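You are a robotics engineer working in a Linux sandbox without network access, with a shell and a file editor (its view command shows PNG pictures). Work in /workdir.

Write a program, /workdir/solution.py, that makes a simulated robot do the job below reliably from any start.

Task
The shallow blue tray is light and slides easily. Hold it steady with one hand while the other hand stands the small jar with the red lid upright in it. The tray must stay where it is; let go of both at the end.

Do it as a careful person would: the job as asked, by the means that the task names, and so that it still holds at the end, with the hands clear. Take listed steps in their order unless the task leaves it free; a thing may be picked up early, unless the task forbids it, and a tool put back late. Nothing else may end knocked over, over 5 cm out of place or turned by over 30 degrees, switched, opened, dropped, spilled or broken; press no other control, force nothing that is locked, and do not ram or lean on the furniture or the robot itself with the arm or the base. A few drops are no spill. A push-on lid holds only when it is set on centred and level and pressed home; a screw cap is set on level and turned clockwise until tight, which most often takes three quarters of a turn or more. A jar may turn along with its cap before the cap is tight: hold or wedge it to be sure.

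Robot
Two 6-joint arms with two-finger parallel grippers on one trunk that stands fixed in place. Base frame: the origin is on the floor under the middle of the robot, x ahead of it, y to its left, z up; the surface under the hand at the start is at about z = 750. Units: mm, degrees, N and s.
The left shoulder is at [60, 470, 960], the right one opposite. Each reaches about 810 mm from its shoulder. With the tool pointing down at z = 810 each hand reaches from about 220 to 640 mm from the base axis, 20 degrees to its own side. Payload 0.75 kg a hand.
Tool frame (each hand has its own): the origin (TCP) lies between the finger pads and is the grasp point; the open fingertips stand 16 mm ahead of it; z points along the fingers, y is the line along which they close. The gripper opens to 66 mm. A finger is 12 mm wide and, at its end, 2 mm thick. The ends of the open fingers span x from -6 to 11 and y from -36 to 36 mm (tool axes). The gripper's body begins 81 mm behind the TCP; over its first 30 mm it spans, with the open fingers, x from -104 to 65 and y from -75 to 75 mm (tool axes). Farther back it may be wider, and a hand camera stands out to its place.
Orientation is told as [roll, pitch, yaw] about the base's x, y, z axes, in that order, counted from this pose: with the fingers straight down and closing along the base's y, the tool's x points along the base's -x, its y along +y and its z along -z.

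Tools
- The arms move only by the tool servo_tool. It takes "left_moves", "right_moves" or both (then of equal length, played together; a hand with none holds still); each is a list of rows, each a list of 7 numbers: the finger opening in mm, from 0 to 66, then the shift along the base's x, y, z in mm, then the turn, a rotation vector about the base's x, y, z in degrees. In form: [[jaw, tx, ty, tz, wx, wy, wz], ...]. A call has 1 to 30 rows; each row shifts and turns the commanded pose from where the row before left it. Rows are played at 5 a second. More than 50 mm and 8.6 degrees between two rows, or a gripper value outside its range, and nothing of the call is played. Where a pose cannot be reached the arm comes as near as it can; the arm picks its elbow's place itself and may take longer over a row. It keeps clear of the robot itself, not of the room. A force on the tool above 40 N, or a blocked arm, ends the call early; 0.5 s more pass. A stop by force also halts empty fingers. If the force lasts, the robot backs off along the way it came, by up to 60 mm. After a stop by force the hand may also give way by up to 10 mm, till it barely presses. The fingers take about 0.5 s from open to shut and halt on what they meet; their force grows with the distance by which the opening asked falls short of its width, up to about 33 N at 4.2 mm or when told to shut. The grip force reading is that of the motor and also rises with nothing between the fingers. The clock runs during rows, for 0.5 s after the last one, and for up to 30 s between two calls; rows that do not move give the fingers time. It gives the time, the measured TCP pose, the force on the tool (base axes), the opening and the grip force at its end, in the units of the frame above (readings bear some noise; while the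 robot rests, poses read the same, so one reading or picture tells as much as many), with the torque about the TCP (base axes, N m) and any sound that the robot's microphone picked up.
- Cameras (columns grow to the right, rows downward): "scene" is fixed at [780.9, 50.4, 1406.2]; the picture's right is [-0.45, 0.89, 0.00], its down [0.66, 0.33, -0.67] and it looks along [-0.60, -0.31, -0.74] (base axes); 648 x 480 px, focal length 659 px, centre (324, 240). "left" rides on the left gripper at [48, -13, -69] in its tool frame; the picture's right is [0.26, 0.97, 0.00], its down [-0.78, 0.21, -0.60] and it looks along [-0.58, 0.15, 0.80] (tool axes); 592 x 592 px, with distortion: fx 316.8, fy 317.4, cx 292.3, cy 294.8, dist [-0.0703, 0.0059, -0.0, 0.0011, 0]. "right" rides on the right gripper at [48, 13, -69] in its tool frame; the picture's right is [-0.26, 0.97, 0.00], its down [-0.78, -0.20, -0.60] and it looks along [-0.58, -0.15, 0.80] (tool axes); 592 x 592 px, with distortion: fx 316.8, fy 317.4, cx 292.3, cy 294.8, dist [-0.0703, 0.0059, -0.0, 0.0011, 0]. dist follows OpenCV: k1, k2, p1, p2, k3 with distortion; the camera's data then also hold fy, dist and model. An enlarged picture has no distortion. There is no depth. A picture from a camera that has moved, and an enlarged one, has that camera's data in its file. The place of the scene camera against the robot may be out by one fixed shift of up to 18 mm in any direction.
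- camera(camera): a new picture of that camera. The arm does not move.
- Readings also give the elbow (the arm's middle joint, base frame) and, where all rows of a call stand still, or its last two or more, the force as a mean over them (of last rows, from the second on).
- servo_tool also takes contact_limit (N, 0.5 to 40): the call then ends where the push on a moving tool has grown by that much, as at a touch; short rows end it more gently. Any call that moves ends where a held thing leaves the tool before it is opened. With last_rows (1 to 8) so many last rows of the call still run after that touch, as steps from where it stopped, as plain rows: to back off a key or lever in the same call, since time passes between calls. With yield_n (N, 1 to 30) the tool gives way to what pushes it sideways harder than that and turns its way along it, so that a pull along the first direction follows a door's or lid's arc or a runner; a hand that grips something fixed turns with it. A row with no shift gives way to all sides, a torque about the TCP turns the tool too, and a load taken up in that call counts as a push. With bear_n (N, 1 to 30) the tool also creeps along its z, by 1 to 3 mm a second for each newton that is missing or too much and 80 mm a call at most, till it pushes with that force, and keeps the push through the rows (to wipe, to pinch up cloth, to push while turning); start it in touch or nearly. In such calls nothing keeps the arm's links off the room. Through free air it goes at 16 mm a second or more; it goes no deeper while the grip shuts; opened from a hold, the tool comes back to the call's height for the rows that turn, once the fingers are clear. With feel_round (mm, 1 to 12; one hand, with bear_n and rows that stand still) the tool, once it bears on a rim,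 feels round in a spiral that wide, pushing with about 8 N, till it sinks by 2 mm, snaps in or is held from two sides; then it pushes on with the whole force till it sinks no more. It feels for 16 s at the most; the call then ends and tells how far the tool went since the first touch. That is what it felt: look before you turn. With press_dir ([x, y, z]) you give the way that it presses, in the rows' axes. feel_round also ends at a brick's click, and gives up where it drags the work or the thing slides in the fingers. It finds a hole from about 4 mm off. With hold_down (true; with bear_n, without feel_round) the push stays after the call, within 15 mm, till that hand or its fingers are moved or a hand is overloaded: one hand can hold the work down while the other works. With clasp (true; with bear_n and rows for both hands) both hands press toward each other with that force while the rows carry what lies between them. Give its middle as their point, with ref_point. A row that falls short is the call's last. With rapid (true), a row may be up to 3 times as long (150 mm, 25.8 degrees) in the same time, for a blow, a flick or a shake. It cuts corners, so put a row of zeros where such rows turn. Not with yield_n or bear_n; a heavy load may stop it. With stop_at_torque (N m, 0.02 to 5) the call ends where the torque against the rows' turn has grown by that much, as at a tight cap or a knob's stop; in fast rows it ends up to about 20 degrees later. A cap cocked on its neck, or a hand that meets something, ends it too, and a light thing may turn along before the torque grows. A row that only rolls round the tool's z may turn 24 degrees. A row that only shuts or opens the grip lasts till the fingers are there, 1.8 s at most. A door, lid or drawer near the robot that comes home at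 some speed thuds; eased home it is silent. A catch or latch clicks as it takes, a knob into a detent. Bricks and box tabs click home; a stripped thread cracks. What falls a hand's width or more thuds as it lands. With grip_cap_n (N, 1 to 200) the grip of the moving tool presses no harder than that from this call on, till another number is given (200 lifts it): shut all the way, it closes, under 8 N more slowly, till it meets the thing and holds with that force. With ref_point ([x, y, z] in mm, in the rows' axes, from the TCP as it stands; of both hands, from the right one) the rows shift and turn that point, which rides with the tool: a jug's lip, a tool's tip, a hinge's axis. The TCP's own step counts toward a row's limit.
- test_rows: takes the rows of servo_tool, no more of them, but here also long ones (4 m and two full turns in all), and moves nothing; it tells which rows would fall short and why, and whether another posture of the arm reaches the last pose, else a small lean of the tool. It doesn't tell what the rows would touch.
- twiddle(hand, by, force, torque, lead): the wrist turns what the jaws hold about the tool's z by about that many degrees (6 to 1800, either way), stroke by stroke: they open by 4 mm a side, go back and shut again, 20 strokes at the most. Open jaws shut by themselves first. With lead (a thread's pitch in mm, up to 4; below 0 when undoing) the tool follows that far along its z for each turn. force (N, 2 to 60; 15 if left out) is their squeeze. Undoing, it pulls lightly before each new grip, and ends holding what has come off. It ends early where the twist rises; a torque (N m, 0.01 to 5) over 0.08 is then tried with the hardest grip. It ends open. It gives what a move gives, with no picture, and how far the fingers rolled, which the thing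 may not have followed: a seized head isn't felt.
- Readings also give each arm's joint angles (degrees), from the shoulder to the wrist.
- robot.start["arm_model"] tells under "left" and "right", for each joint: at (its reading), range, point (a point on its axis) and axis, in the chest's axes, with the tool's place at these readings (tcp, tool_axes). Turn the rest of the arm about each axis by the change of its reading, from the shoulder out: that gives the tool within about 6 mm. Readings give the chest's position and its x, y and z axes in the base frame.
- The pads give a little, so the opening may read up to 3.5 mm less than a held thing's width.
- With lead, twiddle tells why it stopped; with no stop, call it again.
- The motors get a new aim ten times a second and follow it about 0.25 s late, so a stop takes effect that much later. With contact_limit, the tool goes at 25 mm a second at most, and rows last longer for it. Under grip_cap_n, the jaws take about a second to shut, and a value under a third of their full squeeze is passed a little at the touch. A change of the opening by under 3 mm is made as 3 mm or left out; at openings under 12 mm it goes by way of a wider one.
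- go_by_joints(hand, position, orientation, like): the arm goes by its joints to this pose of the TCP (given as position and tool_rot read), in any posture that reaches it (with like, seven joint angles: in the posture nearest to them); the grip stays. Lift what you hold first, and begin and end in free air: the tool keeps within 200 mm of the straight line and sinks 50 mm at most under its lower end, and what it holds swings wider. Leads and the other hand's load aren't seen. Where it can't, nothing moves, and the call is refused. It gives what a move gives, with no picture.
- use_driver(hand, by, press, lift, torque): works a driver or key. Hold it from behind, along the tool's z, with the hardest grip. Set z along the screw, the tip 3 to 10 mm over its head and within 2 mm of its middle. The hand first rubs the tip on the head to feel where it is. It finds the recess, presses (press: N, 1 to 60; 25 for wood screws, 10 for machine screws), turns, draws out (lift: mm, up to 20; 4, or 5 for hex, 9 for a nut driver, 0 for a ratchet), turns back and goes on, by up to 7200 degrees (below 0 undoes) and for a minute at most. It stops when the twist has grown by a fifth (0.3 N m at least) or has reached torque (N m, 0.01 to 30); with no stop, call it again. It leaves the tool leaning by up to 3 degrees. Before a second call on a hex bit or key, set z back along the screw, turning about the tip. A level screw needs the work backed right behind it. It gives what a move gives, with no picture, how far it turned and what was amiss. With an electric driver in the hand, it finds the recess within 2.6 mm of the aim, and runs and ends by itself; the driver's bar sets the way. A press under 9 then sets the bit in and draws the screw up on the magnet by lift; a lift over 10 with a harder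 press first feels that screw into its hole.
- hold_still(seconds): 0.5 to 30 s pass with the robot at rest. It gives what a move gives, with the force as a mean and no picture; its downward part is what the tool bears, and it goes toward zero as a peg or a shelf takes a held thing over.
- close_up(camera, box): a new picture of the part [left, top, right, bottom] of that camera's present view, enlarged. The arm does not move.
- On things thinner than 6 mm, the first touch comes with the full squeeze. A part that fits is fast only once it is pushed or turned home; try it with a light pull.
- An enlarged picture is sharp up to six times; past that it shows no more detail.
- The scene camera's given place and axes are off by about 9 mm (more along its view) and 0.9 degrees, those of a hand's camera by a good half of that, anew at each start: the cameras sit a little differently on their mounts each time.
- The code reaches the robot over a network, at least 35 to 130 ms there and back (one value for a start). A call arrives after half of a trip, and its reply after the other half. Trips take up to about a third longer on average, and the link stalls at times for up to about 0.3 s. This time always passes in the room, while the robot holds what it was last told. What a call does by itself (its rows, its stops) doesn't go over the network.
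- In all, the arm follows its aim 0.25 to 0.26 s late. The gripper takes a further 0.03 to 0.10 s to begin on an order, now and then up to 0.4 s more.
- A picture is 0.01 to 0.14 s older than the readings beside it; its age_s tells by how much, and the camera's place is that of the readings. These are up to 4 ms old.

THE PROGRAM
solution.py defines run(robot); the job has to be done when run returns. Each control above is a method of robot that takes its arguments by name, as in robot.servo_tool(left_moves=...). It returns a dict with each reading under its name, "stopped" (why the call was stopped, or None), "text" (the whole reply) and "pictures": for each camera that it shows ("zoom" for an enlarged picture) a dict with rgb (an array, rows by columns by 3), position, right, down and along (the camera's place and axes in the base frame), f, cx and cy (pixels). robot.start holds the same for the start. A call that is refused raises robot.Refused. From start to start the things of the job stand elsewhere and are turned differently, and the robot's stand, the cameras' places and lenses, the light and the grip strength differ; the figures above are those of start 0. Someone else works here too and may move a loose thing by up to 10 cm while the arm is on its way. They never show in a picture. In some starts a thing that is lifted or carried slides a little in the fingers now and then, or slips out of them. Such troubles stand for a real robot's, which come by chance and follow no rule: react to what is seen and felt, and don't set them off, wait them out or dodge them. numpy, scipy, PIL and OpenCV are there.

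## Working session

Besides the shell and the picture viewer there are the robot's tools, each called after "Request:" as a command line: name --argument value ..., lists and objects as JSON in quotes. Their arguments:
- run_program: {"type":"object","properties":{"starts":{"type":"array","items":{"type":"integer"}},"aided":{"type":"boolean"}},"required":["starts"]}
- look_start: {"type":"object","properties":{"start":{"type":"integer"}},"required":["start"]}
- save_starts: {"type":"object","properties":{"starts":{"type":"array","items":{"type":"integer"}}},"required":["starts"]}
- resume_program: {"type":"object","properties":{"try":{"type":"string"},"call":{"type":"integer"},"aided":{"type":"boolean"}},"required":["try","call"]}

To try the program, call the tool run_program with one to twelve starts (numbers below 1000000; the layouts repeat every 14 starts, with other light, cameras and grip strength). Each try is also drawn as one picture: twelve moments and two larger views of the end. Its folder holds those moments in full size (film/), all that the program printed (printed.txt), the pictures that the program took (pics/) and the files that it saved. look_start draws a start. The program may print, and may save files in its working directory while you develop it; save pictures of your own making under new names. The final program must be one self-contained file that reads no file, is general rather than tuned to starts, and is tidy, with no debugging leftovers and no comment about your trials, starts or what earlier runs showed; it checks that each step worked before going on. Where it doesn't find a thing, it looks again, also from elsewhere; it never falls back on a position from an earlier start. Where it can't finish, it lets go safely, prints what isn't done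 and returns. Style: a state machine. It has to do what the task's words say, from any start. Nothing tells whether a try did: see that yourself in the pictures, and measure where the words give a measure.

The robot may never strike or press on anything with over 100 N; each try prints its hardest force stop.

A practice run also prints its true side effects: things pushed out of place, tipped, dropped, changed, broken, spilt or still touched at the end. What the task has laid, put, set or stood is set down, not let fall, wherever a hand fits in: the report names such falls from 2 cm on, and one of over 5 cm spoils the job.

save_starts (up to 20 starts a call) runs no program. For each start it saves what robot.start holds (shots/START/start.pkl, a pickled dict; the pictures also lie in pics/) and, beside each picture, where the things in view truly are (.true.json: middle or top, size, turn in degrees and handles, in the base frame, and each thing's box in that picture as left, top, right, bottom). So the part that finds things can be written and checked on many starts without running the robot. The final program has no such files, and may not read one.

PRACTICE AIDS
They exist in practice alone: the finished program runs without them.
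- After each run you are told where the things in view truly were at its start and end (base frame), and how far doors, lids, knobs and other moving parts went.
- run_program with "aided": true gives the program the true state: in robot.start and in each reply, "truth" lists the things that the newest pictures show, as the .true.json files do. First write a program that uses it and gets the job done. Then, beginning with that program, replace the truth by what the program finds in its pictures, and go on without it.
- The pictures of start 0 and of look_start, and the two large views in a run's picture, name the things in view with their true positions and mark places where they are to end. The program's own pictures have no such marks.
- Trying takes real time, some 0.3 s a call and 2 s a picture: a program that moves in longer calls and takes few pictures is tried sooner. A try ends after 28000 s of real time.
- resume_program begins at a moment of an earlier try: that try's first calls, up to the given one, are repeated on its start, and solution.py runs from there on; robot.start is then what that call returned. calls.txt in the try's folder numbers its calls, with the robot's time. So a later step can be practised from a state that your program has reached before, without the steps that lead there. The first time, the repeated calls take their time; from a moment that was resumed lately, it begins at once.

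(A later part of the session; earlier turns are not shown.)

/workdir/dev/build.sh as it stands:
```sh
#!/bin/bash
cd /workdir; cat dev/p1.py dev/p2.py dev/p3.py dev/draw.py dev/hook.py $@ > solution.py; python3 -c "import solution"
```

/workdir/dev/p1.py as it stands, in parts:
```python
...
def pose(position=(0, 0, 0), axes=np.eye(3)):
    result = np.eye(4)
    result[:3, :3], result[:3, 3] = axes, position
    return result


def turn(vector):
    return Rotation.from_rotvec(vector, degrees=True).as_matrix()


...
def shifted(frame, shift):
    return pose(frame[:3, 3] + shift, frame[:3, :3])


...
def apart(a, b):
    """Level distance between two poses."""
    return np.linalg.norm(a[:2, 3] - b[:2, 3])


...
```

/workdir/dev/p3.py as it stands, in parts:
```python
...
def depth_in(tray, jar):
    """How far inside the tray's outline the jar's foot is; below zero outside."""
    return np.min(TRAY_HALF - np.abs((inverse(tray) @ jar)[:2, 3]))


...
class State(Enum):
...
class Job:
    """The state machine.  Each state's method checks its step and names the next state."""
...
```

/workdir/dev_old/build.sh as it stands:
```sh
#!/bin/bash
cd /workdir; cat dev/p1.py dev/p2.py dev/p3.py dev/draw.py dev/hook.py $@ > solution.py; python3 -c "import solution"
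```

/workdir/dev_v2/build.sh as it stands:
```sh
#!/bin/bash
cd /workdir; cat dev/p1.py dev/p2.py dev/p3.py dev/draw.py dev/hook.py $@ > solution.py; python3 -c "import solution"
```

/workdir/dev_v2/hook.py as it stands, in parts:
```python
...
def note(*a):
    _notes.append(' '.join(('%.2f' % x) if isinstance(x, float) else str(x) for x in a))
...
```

```bash
cd /workdir; cat dev/p3.py
```

```text
# ---------------------------------------------------------------- moving

SEARCH_SPOTS = np.array([[430, 0], [430, -220], [430, 220], [330, -100], [530, -100], [430, -400]])


class Trouble(Exception):
    """A step didn't work."""


class Hand:
    """One arm's readings, moves and camera."""

    def __init__(self, robot, side):
        self.robot, self.side = robot, side
        start = robot.start
        chest = pose(start["chest position"], np.transpose(start["chest axes"]))
        self.arm = Arm(side, apply(chest, start["arm_model"][side]["point"][1]))
        self.other = None               # the other hand
        self.jaw = JAW_OPEN             # the opening asked for
        self.senses = np.zeros(6)       # the way that each joint last turned
        self.read(start)
        self.nominal_mount = inverse(self.tool) @ camera_pose(start["pictures"][side])
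        self.mount = self.nominal_mount

    def read(self, reply):
        tilt = Rotation.from_euler("xyz", reply[f"{self.side}_tool_rot"], degrees=True)
        self.tool = pose(reply[f"{self.side}_position"], tilt.as_matrix() @ FINGERS_DOWN)
        self.opening = reply[f"{self.side}_gripper_width"]
        self.squeeze = reply[f"{self.side}_grasp_force"]

    def play(self, steps):
        """Play shifts and turns, then let the arm come to rest."""
        rows = []
        for step in [*steps, np.zeros(6), np.zeros(6)]:
            parts = int(max(np.linalg.norm(step[:3]) / 45, np.linalg.norm(step[3:]) / 8.4)) + 1
            rows += [[self.jaw, *map(float, step / parts)]] * parts
        for first in range(0, len(rows), 30):
            reply = self.robot.servo_tool(**{f"{self.side}_moves": rows[first:first + 30]})
            self.read(reply)
            self.other.read(reply)
            if reply["stopped"]:
                self.senses = np.zeros(6)
                raise Trouble(reply["stopped"])

    def follow(self, way):
        """Move along poses, taking up the lag of each joint before it changes direction."""
        steps = [np.zeros(6)]
        for here, there in zip(way, way[1:]):
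            step = step_between(here, there)
            jacobian, lags = self.arm.drive(here)
            turns = np.linalg.lstsq(jacobian, step, rcond=None)[0]
            senses = np.where(np.abs(turns) > 0.03, np.sign(turns), self.senses)
            steps[-1] += jacobian @ (lags * (senses - self.senses))
            steps.append(step)
            self.senses = senses
        self.play(steps)

    def go(self, *stops, pace=30):
        """Move by what the readings lack of each stop in turn, at pace mm a row."""
        way = [self.tool]
        for stop in stops:
            way.extend(self.arm.paced_path(way[-1], stop, pace))
        self.follow(way)
        if not self.is_near(stops[-1]):
            raise Trouble(f"the {self.side} hand fell short")

    def is_near(self, goal):
        miss = step_between(self.tool, goal)
        return np.linalg.norm(miss[:3]) < 45 and np.linalg.norm(miss[3:]) < 12

    def travel(self, goal):
        route = plan_route(self.arm, self.tool, goal, self.other.balls())
        if route is None:
            raise Trouble(f"the {self.side} hand has no free way")
        self.go(*route)

    def settle(self, goal, within=(3, 3, 3), degrees=1.5):
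        """Nudge until the readings lie so near the goal: along the heading, across it and up."""
        across = unit(goal[:3, 1] * [1, 1, 0])
        axes = np.array([np.cross(across, UP), across, UP])
        for _ in range(4):
            miss = step_between(self.tool, goal)
            if np.all(np.abs(axes @ miss[:3]) < within) and np.linalg.norm(miss[3:]) < degrees:
                break
            self.follow(self.arm.path(self.tool, goal, np.array([0, 0.4, 0.8])))

    def reach(self, goal, pace, **closeness):
        self.go(goal, pace=pace)
        self.settle(goal, **closeness)

    def rise(self, height, pace):
        self.go(shifted(self.tool, height * UP), pace=pace)

    def set_jaw(self, opening):
        if opening != self.jaw:
            self.jaw = opening
            self.play([np.zeros(6)])

    def holds(self, width):
        return self.jaw == 0 and max(width - 8, 0.3) < self.opening < width + 3

    def withdraw(self, opening):
        """Let go, and rise above the things on the table."""
        self.set_jaw(max(self.jaw, opening))
        if self.tool[2, 3] < CLEAR_Z - 20:
            self.go(plan_retreat(self.arm, self.tool, self.other.balls()), pace=15)
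        self.set_jaw(JAW_OPEN)

    def stand_by(self, lean=10):
        """Go high up on the hand's own side, out of the other's way."""
        goal = pose([400 + lean, 250 * self.arm.outward, 980 + 1.6 * lean], tool_axes(0, lean))
        if not self.is_near(goal):
            self.travel(goal)

    def balls(self):
        return self.arm.balls(self.tool[None], self.opening)[0]

    def fingers(self, tool):
        return [(solid, tool) for solid in finger_solids(self.opening)]

    def picture(self):
        picture = self.robot.camera(camera=self.side)["pictures"][self.side]
        self.tool = camera_pose(picture) @ inverse(self.nominal_mount)
        return picture

    def view(self, picture=None):
        picture = picture or self.picture()
        tool = camera_pose(picture) @ inverse(self.nominal_mount)
        view = View(picture, tool @ self.mount)
        view.covers = self.fingers(tool)
        view.pivot, view.tilt_doubt = tool[:3, 3], 3.0
        return view

    def calibrate(self):
        """Find the camera's mount with the fingers held up against the room."""
        for lean in (62, 76, 48):
            self.stand_by(lean)
            mount, found = find_mount(self.picture(), self.opening, self.nominal_mount)
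            note("mount", self.side, mount[:3, 3] - self.nominal_mount[:3, 3], found)
            if found > 0.7:
                self.mount = mount
                return
        raise Trouble(f"the {self.side} camera doesn't make out its fingers")


def levelled(view, frame):
    """Where a thing seen by a tilted camera stands on the table."""
    upright = pose(view.pivot, aligning(frame[:3, 2], UP)) @ shifted(frame, -view.pivot)
    return on_table(upright[:3, 3], yaw_of(upright))


def agreed_place(views, finder):
    """The weighted mean of the places at which the views show a thing, or None."""
    seen = [(view, sighting) for view in views if (sighting := finder(view))]
    if not seen:
        return None
    frames = [levelled(view, sighting.frame) for view, sighting in seen]
    weights = np.array([sighting.quality ** 4 / (64 + sighting.doubt ** 2) for _, sighting in seen])
    best = frames[weights.argmax()]
    weights *= [apart(frame, best) < 50 for frame in frames]
    place = np.average([frame[:3, 3] for frame in frames], axis=0, weights=weights)
    turns = [wrapped(yaw_of(frame) - yaw_of(best), 180) for frame in frames]
    return on_table(place, yaw_of(best) + np.average(turns, weights=weights))


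def depth_in(tray, jar):
    """How far inside the tray's outline the jar's foot is; below zero outside."""
    return np.min(TRAY_HALF - np.abs((inverse(tray) @ jar)[:2, 3]))


# ---------------------------------------------------------------- the job

class State(Enum):
    PREPARE = auto()
    FIND_TRAY = auto()
    REACH_TRAY = auto()
    HOLD_TRAY = auto()
    FIND_JAR = auto()
    REACH_JAR = auto()
    GRASP_JAR = auto()
    LIFT_JAR = auto()
    CARRY_JAR = auto()
    STAND_JAR = auto()
    PUT_JAR_DOWN = auto()
    RELEASE_TRAY = auto()
    CHECK = auto()
    GIVE_UP = auto()
    END = auto()


AFTER_TROUBLE = {
    State.PREPARE: State.PREPARE,
    State.REACH_TRAY: State.FIND_TRAY,
    State.HOLD_TRAY: State.FIND_TRAY,
    State.REACH_JAR: State.FIND_JAR,
    State.GRASP_JAR: State.FIND_JAR,
    State.LIFT_JAR: State.PUT_JAR_DOWN,
    State.CARRY_JAR: State.PUT_JAR_DOWN,
    State.STAND_JAR: State.PUT_JAR_DOWN,
    State.PUT_JAR_DOWN: State.PUT_JAR_DOWN,
    State.FIND_JAR: State.RELEASE_TRAY,
    State.RELEASE_TRAY: State.RELEASE_TRAY,
}
MOST_VISITS = 8


class Job:
    """The state machine.  Each state's method checks its step and names the next state."""

    def __init__(self, robot):
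        self.robot = robot
        self.holder, self.carrier = Hand(robot, "left"), Hand(robot, "right")
        self.holder.other, self.carrier.other = self.carrier, self.holder
        self.tray = self.jar = None     # where they were last seen to stand
        self.bystanders = []            # other jars
        self.aim = None                 # the thing in work, as the working hand sees it
        self.pinch = None               # the holder's pose in the tray's frame
        self.held_at = None             # the tray as the holder saw it before gripping it
        self.drift = 0.0                # how far the tray has moved while it was held
        self.carry = None               # the plan for the jar
        self.grip = None                # the carrier's pose in the jar's frame
        self.first_grip = None          # the same, before the jar was lifted
        self.visits = Counter()

    def run(self):
        state = State.PREPARE
        while state is not State.END:
            self.visits[state] += 1
            if self.visits[state] > MOST_VISITS:
                state = State.GIVE_UP
            note("STATE", state.name)
            try:
                state = getattr(self, state.name.lower())()
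            except (Trouble, self.robot.Refused) as trouble:
                print(f"{state.name}: {trouble}")
                state = AFTER_TROUBLE.get(state, State.GIVE_UP)

    def next_state(self):
        if self.tray is None:
            return State.FIND_TRAY
        if self.jar is None:
            return State.FIND_JAR
        if depth_in(self.tray, self.jar) > 0:
            return State.RELEASE_TRAY
        return State.REACH_JAR if self.holder.holds(TRAY_WALL) else State.REACH_TRAY

    # Looking.

    def scene_view(self):
        return View(self.robot.camera(camera="scene")["pictures"]["scene"])

    def views_around(self, first, last_seen):
        """Views from where the first hand is, then from more and more other places."""
        yield first.view()
        hands = [hand for hand in (first, first.other) if hand.jaw > 0]
        targets = [*([] if last_seen is None else [last_seen[:2, 3]]), *SEARCH_SPOTS]
        for hand in hands:
            for free in hands:
                free.stand_by()
            yield self.scene_view()
            for target in targets:
                lookout = plan_look(hand.arm, hand.mount, target, hand.other.balls())
                if lookout is not None:
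                    with suppress(Trouble):
                        hand.travel(lookout)
                    yield hand.view()

    def look_for(self, name, finder, hand, last_seen):
        for view in self.views_around(hand, last_seen):
            place = agreed_place([view], finder)
            show(view, TRAY if name == "tray" else LID, finder(view))
            if place is not None:
                self.note_bystanders([view])
                return place
        raise Trouble(f"the {name} is nowhere in sight")

    def note_bystanders(self, views):
        """Keep track of the jar with the blue lid; tell whether it stands somewhere new."""
        other = agreed_place(views, lambda view: find_jar(view, "blue"))
        if other is None:
            return False
        known, self.bystanders = self.bystanders, [other]
        return all(apart(other, jar) > 30 for jar in known)

    def see_tray(self, expected):
        """The tray under the holder, where it was a moment ago."""
        view = self.holder.view().behind([(JAR, self.jar)])
        seen = track(view, "blue", TRAY, expected, (4, 4, 3, 1.5, 1.5, 2))
        show(view, TRAY, seen, expected)
        if seen is None:
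            raise Trouble("the tray isn't seen where it was")
        self.tray = levelled(view, seen.frame)
        return seen.frame

    def see_jar(self, expected):
        """The jar under the carrier, where it was a moment ago."""
        view = self.carrier.view()
        seen = track(view, "red", LID, expected, (5, 5, 4, 2.5, 2.5, 0.1))
        show(view, LID, seen, expected)
        if seen is None:
            raise Trouble("the jar isn't seen where it was")
        return shifted(expected, apply(seen.frame, LID.middle) - apply(expected, LID.middle))

    def see_load(self):
        """Check that the jar is still in the fingers and measure how it sits there."""
        hand = self.carrier
        if not hand.holds(2 * JAR_RADIUS):
            raise Trouble("the jar has slipped out")
        view = hand.view()
        seen = track(view, "red", LID, self.load(), (8, 8, 10, 6, 6, 0.1))
        show(view, LID, seen, self.load())
        if seen is None:
            raise Trouble("the jar isn't seen where it was gripped")
        self.grip = inverse(seen.frame) @ hand.tool
        note("grip", apply(self.grip, GRIP_POINT), "foot", seen.frame[:3, 3], hand.opening, hand.squeeze)
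        return view.behind([(JAR, seen.frame)])

    def see_held_tray(self, view, expected):
        """The tray as the carrier sees it past the jar; if hidden, it is where it is held."""
        view = view.behind(self.holder.fingers(expected @ self.pinch))
        seen = track(view, "blue", TRAY, expected, (8, 8, 5, 2.5, 2.5, 4))
        show(view, TRAY, seen, expected)
        return seen.frame if seen else expected

    def load(self):
        return self.carrier.tool @ inverse(self.grip)

    # The states.

    def prepare(self):
        hands = (self.holder, self.carrier)
        for hand in hands:
            hand.calibrate()
        views = [self.scene_view()]
        views += [hand.view(self.robot.start["pictures"][hand.side]) for hand in hands]
        self.tray, self.jar = agreed_place(views, find_tray), agreed_place(views, find_jar)
        self.note_bystanders(views)
        return self.next_state()

    def find_tray(self):
        self.holder.withdraw(JAW_OFF_WALL)
        self.tray = self.look_for("tray", find_tray, self.holder, self.tray)
        return self.next_state()

    def reach_tray(self):
        hand = self.holder
        self.carrier.stand_by()
        hand.withdraw(JAW_OFF_WALL)
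        hold = plan_hold(hand.arm, self.carrier.arm, self.tray, self.jar, self.bystanders)
        if hold is None:
            self.holder, self.carrier = self.carrier, self.holder
            raise Trouble(f"no hold of the {hand.side} hand leaves room for the jar")
        self.pinch = hold.pinch
        hand.travel(shifted(self.tray @ self.pinch, APPROACH_HEIGHT * UP))
        view = hand.view()
        seen = find_tray(view) or track(view, "blue", TRAY, self.tray, (12, 12, 6, 3, 3, 4))
        show(view, TRAY, seen, self.tray)
        if seen is None:
            raise Trouble("the tray isn't seen where it was")
        half_turns = round((yaw_of(seen.frame) - yaw_of(self.tray)) / 180)
        self.aim = seen.frame @ pose(axes=turn(180 * half_turns * UP))
        planned, self.tray = self.tray, levelled(view, self.aim)
        if apart(self.tray, planned) > 20 or np.linalg.norm(turn_between(planned, self.tray)) > 10:
            return State.REACH_TRAY
        return State.HOLD_TRAY

    def hold_tray(self):
        hand = self.holder
        hand.arm.shunned.append(self.tray @ self.pinch)
        hand.reach(self.aim @ shifted(self.pinch, 40 * UP), 20, within=(5, 5, 6))
        tray = self.see_tray(self.aim)
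        for height in (12, 6, 1, 0, -1, -2):
            hand.reach(tray @ shifted(self.pinch, height * UP), 10, within=(6, 3, 4), degrees=2)
            tray = self.see_tray(tray)
            goal = tray @ self.pinch
            miss = apply(goal, PINCH_POINT) - apply(hand.tool, PINCH_POINT)
            skew = angle_between(goal[:3, 1], hand.tool[:3, 1])
            note("pinch miss", miss @ goal[:3, 1], miss[2], skew)
            if abs(miss @ goal[:3, 1]) < 1.0 and miss[2] > -3 and skew < 1.2:
                break
        if abs(miss @ goal[:3, 1]) > 4 or miss[2] < -8:
            raise Trouble("the fingers don't get round the tray's wall")
        hand.set_jaw(0)
        note("held", hand.opening, hand.squeeze)
        if not hand.holds(TRAY_WALL):
            raise Trouble("the fingers didn't catch the tray's wall")
        hand.arm.shunned.pop()
        self.held_at, self.pinch = tray, inverse(tray) @ hand.tool
        return State.REACH_JAR

    def find_jar(self):
        self.carrier.withdraw(JAW_OFF_JAR)
        self.jar = self.look_for("upright jar", find_jar, self.carrier, self.jar)
        return self.next_state()

    def reach_jar(self):
        hand = self.carrier
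        self.note_bystanders([self.scene_view(), hand.view()])
        options = carry_options(hand.arm, self.jar, self.tray, self.bystanders)
        self.carry = plan_carry(hand.arm, options, self.holder.balls(), self.bystanders)
        if self.carry is None:
            return State.REACH_TRAY
        note("carry", self.carry.cost, angle_between(self.carry.grip[:3, 2], -UP), yaw_of(self.carry.pick), yaw_of(self.carry.seat), (inverse(self.tray) @ self.carry.seat)[:2, 3])
        hand.travel(shifted(self.carry.pick @ self.carry.grip, APPROACH_HEIGHT * UP))
        view = hand.view()
        seen = find_jar(view)
        show(view, LID, seen, self.jar)
        if seen is None:
            raise Trouble("the jar isn't seen where it was")
        self.aim = pose(apply(seen.frame, LID.middle) - LID.middle, self.carry.pick[:3, :3])
        planned, self.jar = self.jar, on_table(self.aim[:3, 3])
        if self.note_bystanders([self.scene_view(), view]) or apart(self.jar, planned) > 25:
            return State.REACH_JAR
        return State.GRASP_JAR

    def grasp_jar(self):
        hand, grip = self.carrier, self.carry.grip
        hand.arm.shunned.append(self.aim @ grip)
        hand.reach(shifted(self.aim @ grip, 52 * UP), 20, within=(6, 6, 6))
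        jar = self.see_jar(self.aim)
        hand.settle(shifted(jar @ grip, 50 * UP), (4, 2.5, 8))
        hand.reach(jar @ grip, 12)
        for allowed in (2.5, 2.5, 3, 4, 6):
            jar = self.see_jar(jar)
            miss = ((jar @ grip)[:3, 3] - hand.tool[:3, 3]) @ jar[:3, :3]
            note("grip miss", miss)
            if np.all(np.abs(miss) < allowed * np.array([1, 1.2, 1.6])):
                break
            hand.settle(jar @ grip, (1.5, 2, 3))
        else:
            raise Trouble("the fingers don't get round the jar")
        hand.set_jaw(0)
        self.grip = inverse(jar) @ hand.tool
        self.see_load()
        self.aim, self.first_grip = self.load(), self.grip
        hand.arm.shunned.pop()
        return State.LIFT_JAR

    def check_grip(self):
        """See that the jar sits as it was gripped.  Each new grip is allowed more of a slide."""
        self.see_load()
        slide = np.linalg.norm(apply(self.grip, GRIP_POINT) - apply(self.first_grip, GRIP_POINT))
        tilt = angle_between(self.grip[2, :3], self.first_grip[2, :3])
        note("slide", slide, tilt)
        if max(slide / 7, tilt / 8) > self.visits[State.LIFT_JAR]:
            raise Trouble("the jar has slid in the fingers")

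    def lift_jar(self):
        self.carrier.rise(CARRY_HEIGHT, 12)
        self.check_grip()
        return State.CARRY_JAR

    def at_height(self, tool, height):
        """The pose above or below tool that holds the jar's foot so high over the table."""
        foot = (tool @ inverse(self.grip))[2, 3]
        return shifted(tool, (self.aim[2, 3] + height - foot) * UP)

    def cross_wall(self, goal):
        hand = self.carrier
        hand.go(self.at_height(hand.tool, CROSSING_HEIGHT), self.at_height(goal, CROSSING_HEIGHT),
                self.at_height(goal, CARRY_HEIGHT + 4), pace=20)

    def carry_jar(self):
        hand, goal = self.carrier, self.carry.seat @ self.carry.grip
        way = hand.arm.path(self.carry.pick @ self.carry.grip, goal, np.linspace(0, 1, 30))
        gaps = gap_to_tray(jar_balls(way @ inverse(self.carry.grip)), self.tray)
        near_wall = way[np.argmax(gaps < 30)]
        if apart(near_wall, hand.tool) > 40:
            hand.go(self.at_height(near_wall, CARRY_HEIGHT), pace=20)
            self.check_grip()
        self.cross_wall(goal)
        if not self.holder.holds(TRAY_WALL):
            raise Trouble("the tray has slipped out")
        return State.STAND_JAR

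    def over(self, spot, height):
        """The pose that holds the jar so high over the spot, as upright as the arm has room for."""
        hand, jar = self.carrier, self.load()
        for share in (1, 0.5, 0):
            righting = aligning(jar[:3, 2], jar[:3, 2] + share * (spot[:3, 2] - jar[:3, 2]))
            tool = pose(apply(spot, height * UP), righting @ jar[:3, :3]) @ self.grip
            if way_cost(hand.arm, [tool, tool], self.holder.balls()) < 2.5:
                break
        return tool

    def stand_jar(self):
        hand, tray = self.carrier, self.tray
        seat = inverse(tray) @ self.carry.seat
        for _ in range(3):
            tray = self.see_held_tray(self.see_load(), tray)
            miss = (inverse(tray) @ self.load())[:3, 3] - seat[:3, 3]
            note("seat miss", miss)
            if np.all(np.abs(miss[:2]) < 5):
                break
            hand.settle(self.over(tray @ seat, CARRY_HEIGHT), (2.5, 2.5, 5), 2.5)
        hand.reach(self.over(tray @ seat, 12), 8, within=(4, 4, 6), degrees=3)
        tray = self.see_held_tray(self.see_load(), tray)
        self.lower_onto(tray @ seat)
        return State.FIND_JAR

    def lower_onto(self, spot):
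        """Lower the jar in small steps until it sinks no farther."""
        def height():
            return (inverse(spot) @ self.load())[2, 3]

        heights = [height()]
        for _ in range(14):
            self.carrier.rise(-np.clip(heights[-1] / 2, 3, 15), 5)
            stalled = len(heights) > 1 and heights[-2] - height() < 2.5
            if stalled:
                with suppress(Trouble):
                    self.see_load()
            heights.append(height())
            note("down", heights[-1])
            if heights[-1] < (6 if stalled else -4):
                self.jar = on_table(self.load()[:3, 3])
                return
        raise Trouble("the jar doesn't come down")

    def put_jar_down(self):
        """Set down a jar that can't be carried on: on the spot, or else where it came from."""
        hand = self.carrier
        if hand.holds(2 * JAR_RADIUS):
            depth = depth_in(self.tray, self.load())
            if abs(depth) < JAR_RADIUS + 4 or (depth > 0 and not self.holder.holds(TRAY_WALL)):
                self.cross_wall(self.aim @ self.first_grip)
            spot = pose([*self.load()[:2, 3], self.aim[2, 3]], self.aim[:3, :3])
            hand.go(self.over(spot, 15), pace=8)
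            self.lower_onto(spot)
        return State.FIND_JAR

    def free_opening(self):
        """The holder's opening that keeps its fingers farthest from both the wall and the jar."""
        def room(opening):
            balls = self.holder.arm.balls((self.tray @ self.pinch)[None], opening)
            return min(opening / 2, gap_to_jar(balls, self.jar)[0])

        return max(np.linspace(JAW_OFF_WALL, JAW_OPEN, 11), key=room)

    def release_tray(self):
        hand = self.holder
        self.carrier.withdraw(JAW_OFF_JAR)
        self.carrier.stand_by()
        if hand.jaw == 0:
            hand.set_jaw(self.free_opening())
            with suppress(Trouble):
                self.drift += apart(self.see_tray(self.held_at), self.held_at)
            note("drift", self.drift)
        hand.withdraw(JAW_OFF_WALL)
        return State.CHECK

    def check(self):
        """With both hands clear, see the jar and the tray in one picture."""
        self.holder.stand_by()
        for view in self.views_around(self.holder, self.tray):
            jar, tray = find_jar(view), find_tray(view)
            show(view, LID, jar)
            show(view, TRAY, tray)
            if jar and tray:
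                break
        else:
            raise Trouble("no picture shows both the tray and the upright jar")
        self.tray = levelled(view, tray.frame)
        self.jar = on_table((self.tray @ inverse(tray.frame) @ jar.frame)[:3, 3])
        if depth_in(self.tray, self.jar) <= 0:
            return State.REACH_TRAY
        print("The jar stands in the tray, and both hands are clear.")
        if self.drift > 10:
            print(f"Not done: the tray hasn't stayed in place, it moved by {self.drift:.0f} mm.")
        return State.END

    def give_up(self):
        print("Not done: the jar hasn't been seen standing upright in the tray.")
        for step in (self.put_jar_down, lambda: self.carrier.withdraw(JAW_OFF_JAR),
                     lambda: self.holder.withdraw(JAW_OFF_WALL)):
            try:
                step()
            except (Trouble, self.robot.Refused) as trouble:
                print(f"While letting go: {trouble}")
        return State.END


def run(robot):
    Job(robot).run()
```

```bash
cd /workdir; cat dev/hook.py; cat dev/draw.py; cat dev/n.sh dev/s.sh; ls runs | wc -l; cat runs/014_start48/printed.txt | head -80
```

```text
import pickle, time, traceback
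np.set_printoptions(precision=2, suppress=True, linewidth=200)
_notes, _shots, _log = [], [], []
def note(*a):
    _notes.append(' '.join(('%.2f' % x) if isinstance(x, float) else str(x) for x in a))
def show(view, solid, seen, expected=None):
    if not _shots or _shots[-1][0] is not view:
        _shots.append((view, (255 * (view.rgb[..., ::-1] / 255) ** .75).astype(np.uint8).copy()))
        cv2.putText(_shots[-1][1], str(len(_log)), (5, 30), 0, 1, (0, 255, 255), 2)
    img = _shots[-1][1]
    name = 'tray' if solid is TRAY else 'jar'
    if expected is not None: draw_solid(img, view, solid, expected, (255, 0, 255))
    for s, f in view.covers: draw_solid(img, view, s, f, (0, 255, 255))
    if seen:
        draw_solid(img, view, solid, seen.frame, (0, 255, 0))
        e = expected if expected is not None else seen.frame
        note('   see', len(_log), name, seen.frame[:3, 3], 'd', apply(seen.frame, solid.middle) - apply(e, solid.middle), turn_between(e, seen.frame), 'q', float(seen.matched), float(seen.filled), float(seen.contained), float(seen.doubt))
    else: note('   see', len(_log), name, None)
class _Rec:
    def __init__(self, robot): self._r = robot; self.start = robot.start; self.Refused = robot.Refused
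    def __getattr__(self, name):
        def call(**k):
            r = getattr(self._r, name)(**k); _log.append((name, k, r))
            if name == 'servo_tool':
                for s in ('left', 'right'):
                    if s + '_moves' in k:
                        m = np.array(k[s + '_moves'])
                        note('      mv', len(_log), 't', r['time'], s[0], len(m), m[-1, 0], m[:, 1:].sum(0).round(1), '->', r[s + '_position'], r[s + '_tool_rot'], 'w', r[s + '_gripper_width'], 'F', r[s + '_wrist_force'], r['stopped'] or '', r.get('sound', ''))
            for t in (r.get('truth') or []) if name == 'camera' else []:
                if isinstance(t, dict) and t['name'] in ('blue motor tray', 'M3 parts jar') and 'centre' in t: note('      true', t['name'], t['centre'], t['yaw'], t['tilt'])
            return r
        return call
_run = run
def run(robot):
    try: _run(_Rec(robot))
    except Exception:
        note(traceback.format_exc()); raise
    finally:
        open('notes.txt', 'w').write('\n'.join(_notes) + '\n')
        pickle.dump((robot.start, _log), open('log.pkl', 'wb'))
        ims = [cv2.resize(i, (592, 592)) for _, i in _shots]
        ims += [np.zeros((592, 592, 3), np.uint8)] * (-len(ims) % 5)
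        if ims: cv2.imwrite('fits.jpg', cv2.resize(np.vstack([np.hstack(ims[i:i + 5]) for i in range(0, len(ims), 5)]), None, fx=.67, fy=.67, interpolation=cv2.INTER_AREA))
def draw_solid(img,v,solid,frame,col):
    a,b,_=solid.outline(apply(inverse(frame),v.eye))
    for s,e in zip(a,b):
        n=max(2,int(np.linalg.norm(e-s)/3))
        P=v.eye+(s+np.linspace(0,1,n)[:,None]*(e-s))@frame[:3,:3].T
        L=apply(inverse(v.camera),P);P=P[L[:,2]>0.5*np.linalg.norm(L,axis=1)]
        if len(P): dots(img,v.pixels(P),col)
def dots(img,U,col,r=12):
    for u in U:
        if np.all(np.abs(u)<2000): cv2.circle(img,tuple(int(round(a*8)) for a in u),r,col,-1,cv2.LINE_AA,3)
#!/bin/bash
# notes with repeated truth lines removed
awk '/true blue/{if($0==t)next;t=$0} /true M3/{if($0==j)next;j=$0} {gsub(/  +/," "); print}' runs/$1/notes.txt
#!/bin/bash
for d in "$@"; do echo -n "${d#runs/}: "; grep STATE $d/notes.txt | awk '{printf "%s ", $2}' | sed 's/PREPARE REACH_TRAY HOLD_TRAY REACH_JAR GRASP_JAR LIFT_JAR/../; s/CARRY_JAR STAND_JAR FIND_JAR RELEASE_TRAY CHECK/../; s/_JAR/_J/g; s/_TRAY/_T/g'; grep -E "^(slide|seat miss)" $d/notes.txt | tr '\n' ' ' | sed 's/  */ /g; s/seat miss//g; s/\(\.[0-9]\)[0-9]/\1/g'; echo -n "down "; grep "^down" $d/notes.txt | awk '{printf "%.0f ", $2}'; echo -n "$(grep ^drift $d/notes.txt) "; echo "none:$(grep -c 'see.*None' $d/notes.txt)"; done
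62
The jar stands in the tray, and both hands are clear.
```

```bash
cd /workdir; cat > dev/inject.py <<'EOF'

# dev only: corrupt the program's own beliefs, to exercise its recovery states
_prepare, _hold, _reach = Job.prepare, Job.hold_tray, Job.reach_jar
def _rng(self): return np.random.default_rng(int(abs(self.robot.start['right_position'][0] * 1000 + self.robot.start['left_position'][1] * 10)))
def _away(self, rng):
    while True:
        a = rng.uniform(0, 6.28); j = shifted(self.jar, rng.uniform(60, 100) * np.array([np.cos(a), np.sin(a), 0]))
        if depth_in(self.tray, j) < -40 and 300 < j[0, 3] < 540 and all(apart(j, b) > 70 for b in self.bystanders): return j
def prepare(self):
    s = _prepare(self); rng = _rng(self); self.mode = int(rng.integers(3)); note('MODE', self.mode)
    if self.mode == 0: self.jar = _away(self, rng)
    if self.mode == 1:
        while True:
            a = rng.uniform(0, 6.28); t = shifted(self.tray, rng.uniform(50, 100) * np.array([np.cos(a), np.sin(a), 0])) @ pose(axes=turn([0, 0, rng.uniform(-30, 30)]))
            if depth_in(t, self.jar) < -40 and 320 < t[0, 3] < 520: break
        self.tray = t
    return s
def hold_tray(self):
    s = _hold(self)
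    if self.mode == 2 and self.visits[State.REACH_JAR] == 0: self.jar = _away(self, _rng(self))
    return s
Job.prepare, Job.hold_tray = prepare, hold_tray
EOF
bash dev/build.sh dev/inject.py
```

```text
(no output)
```

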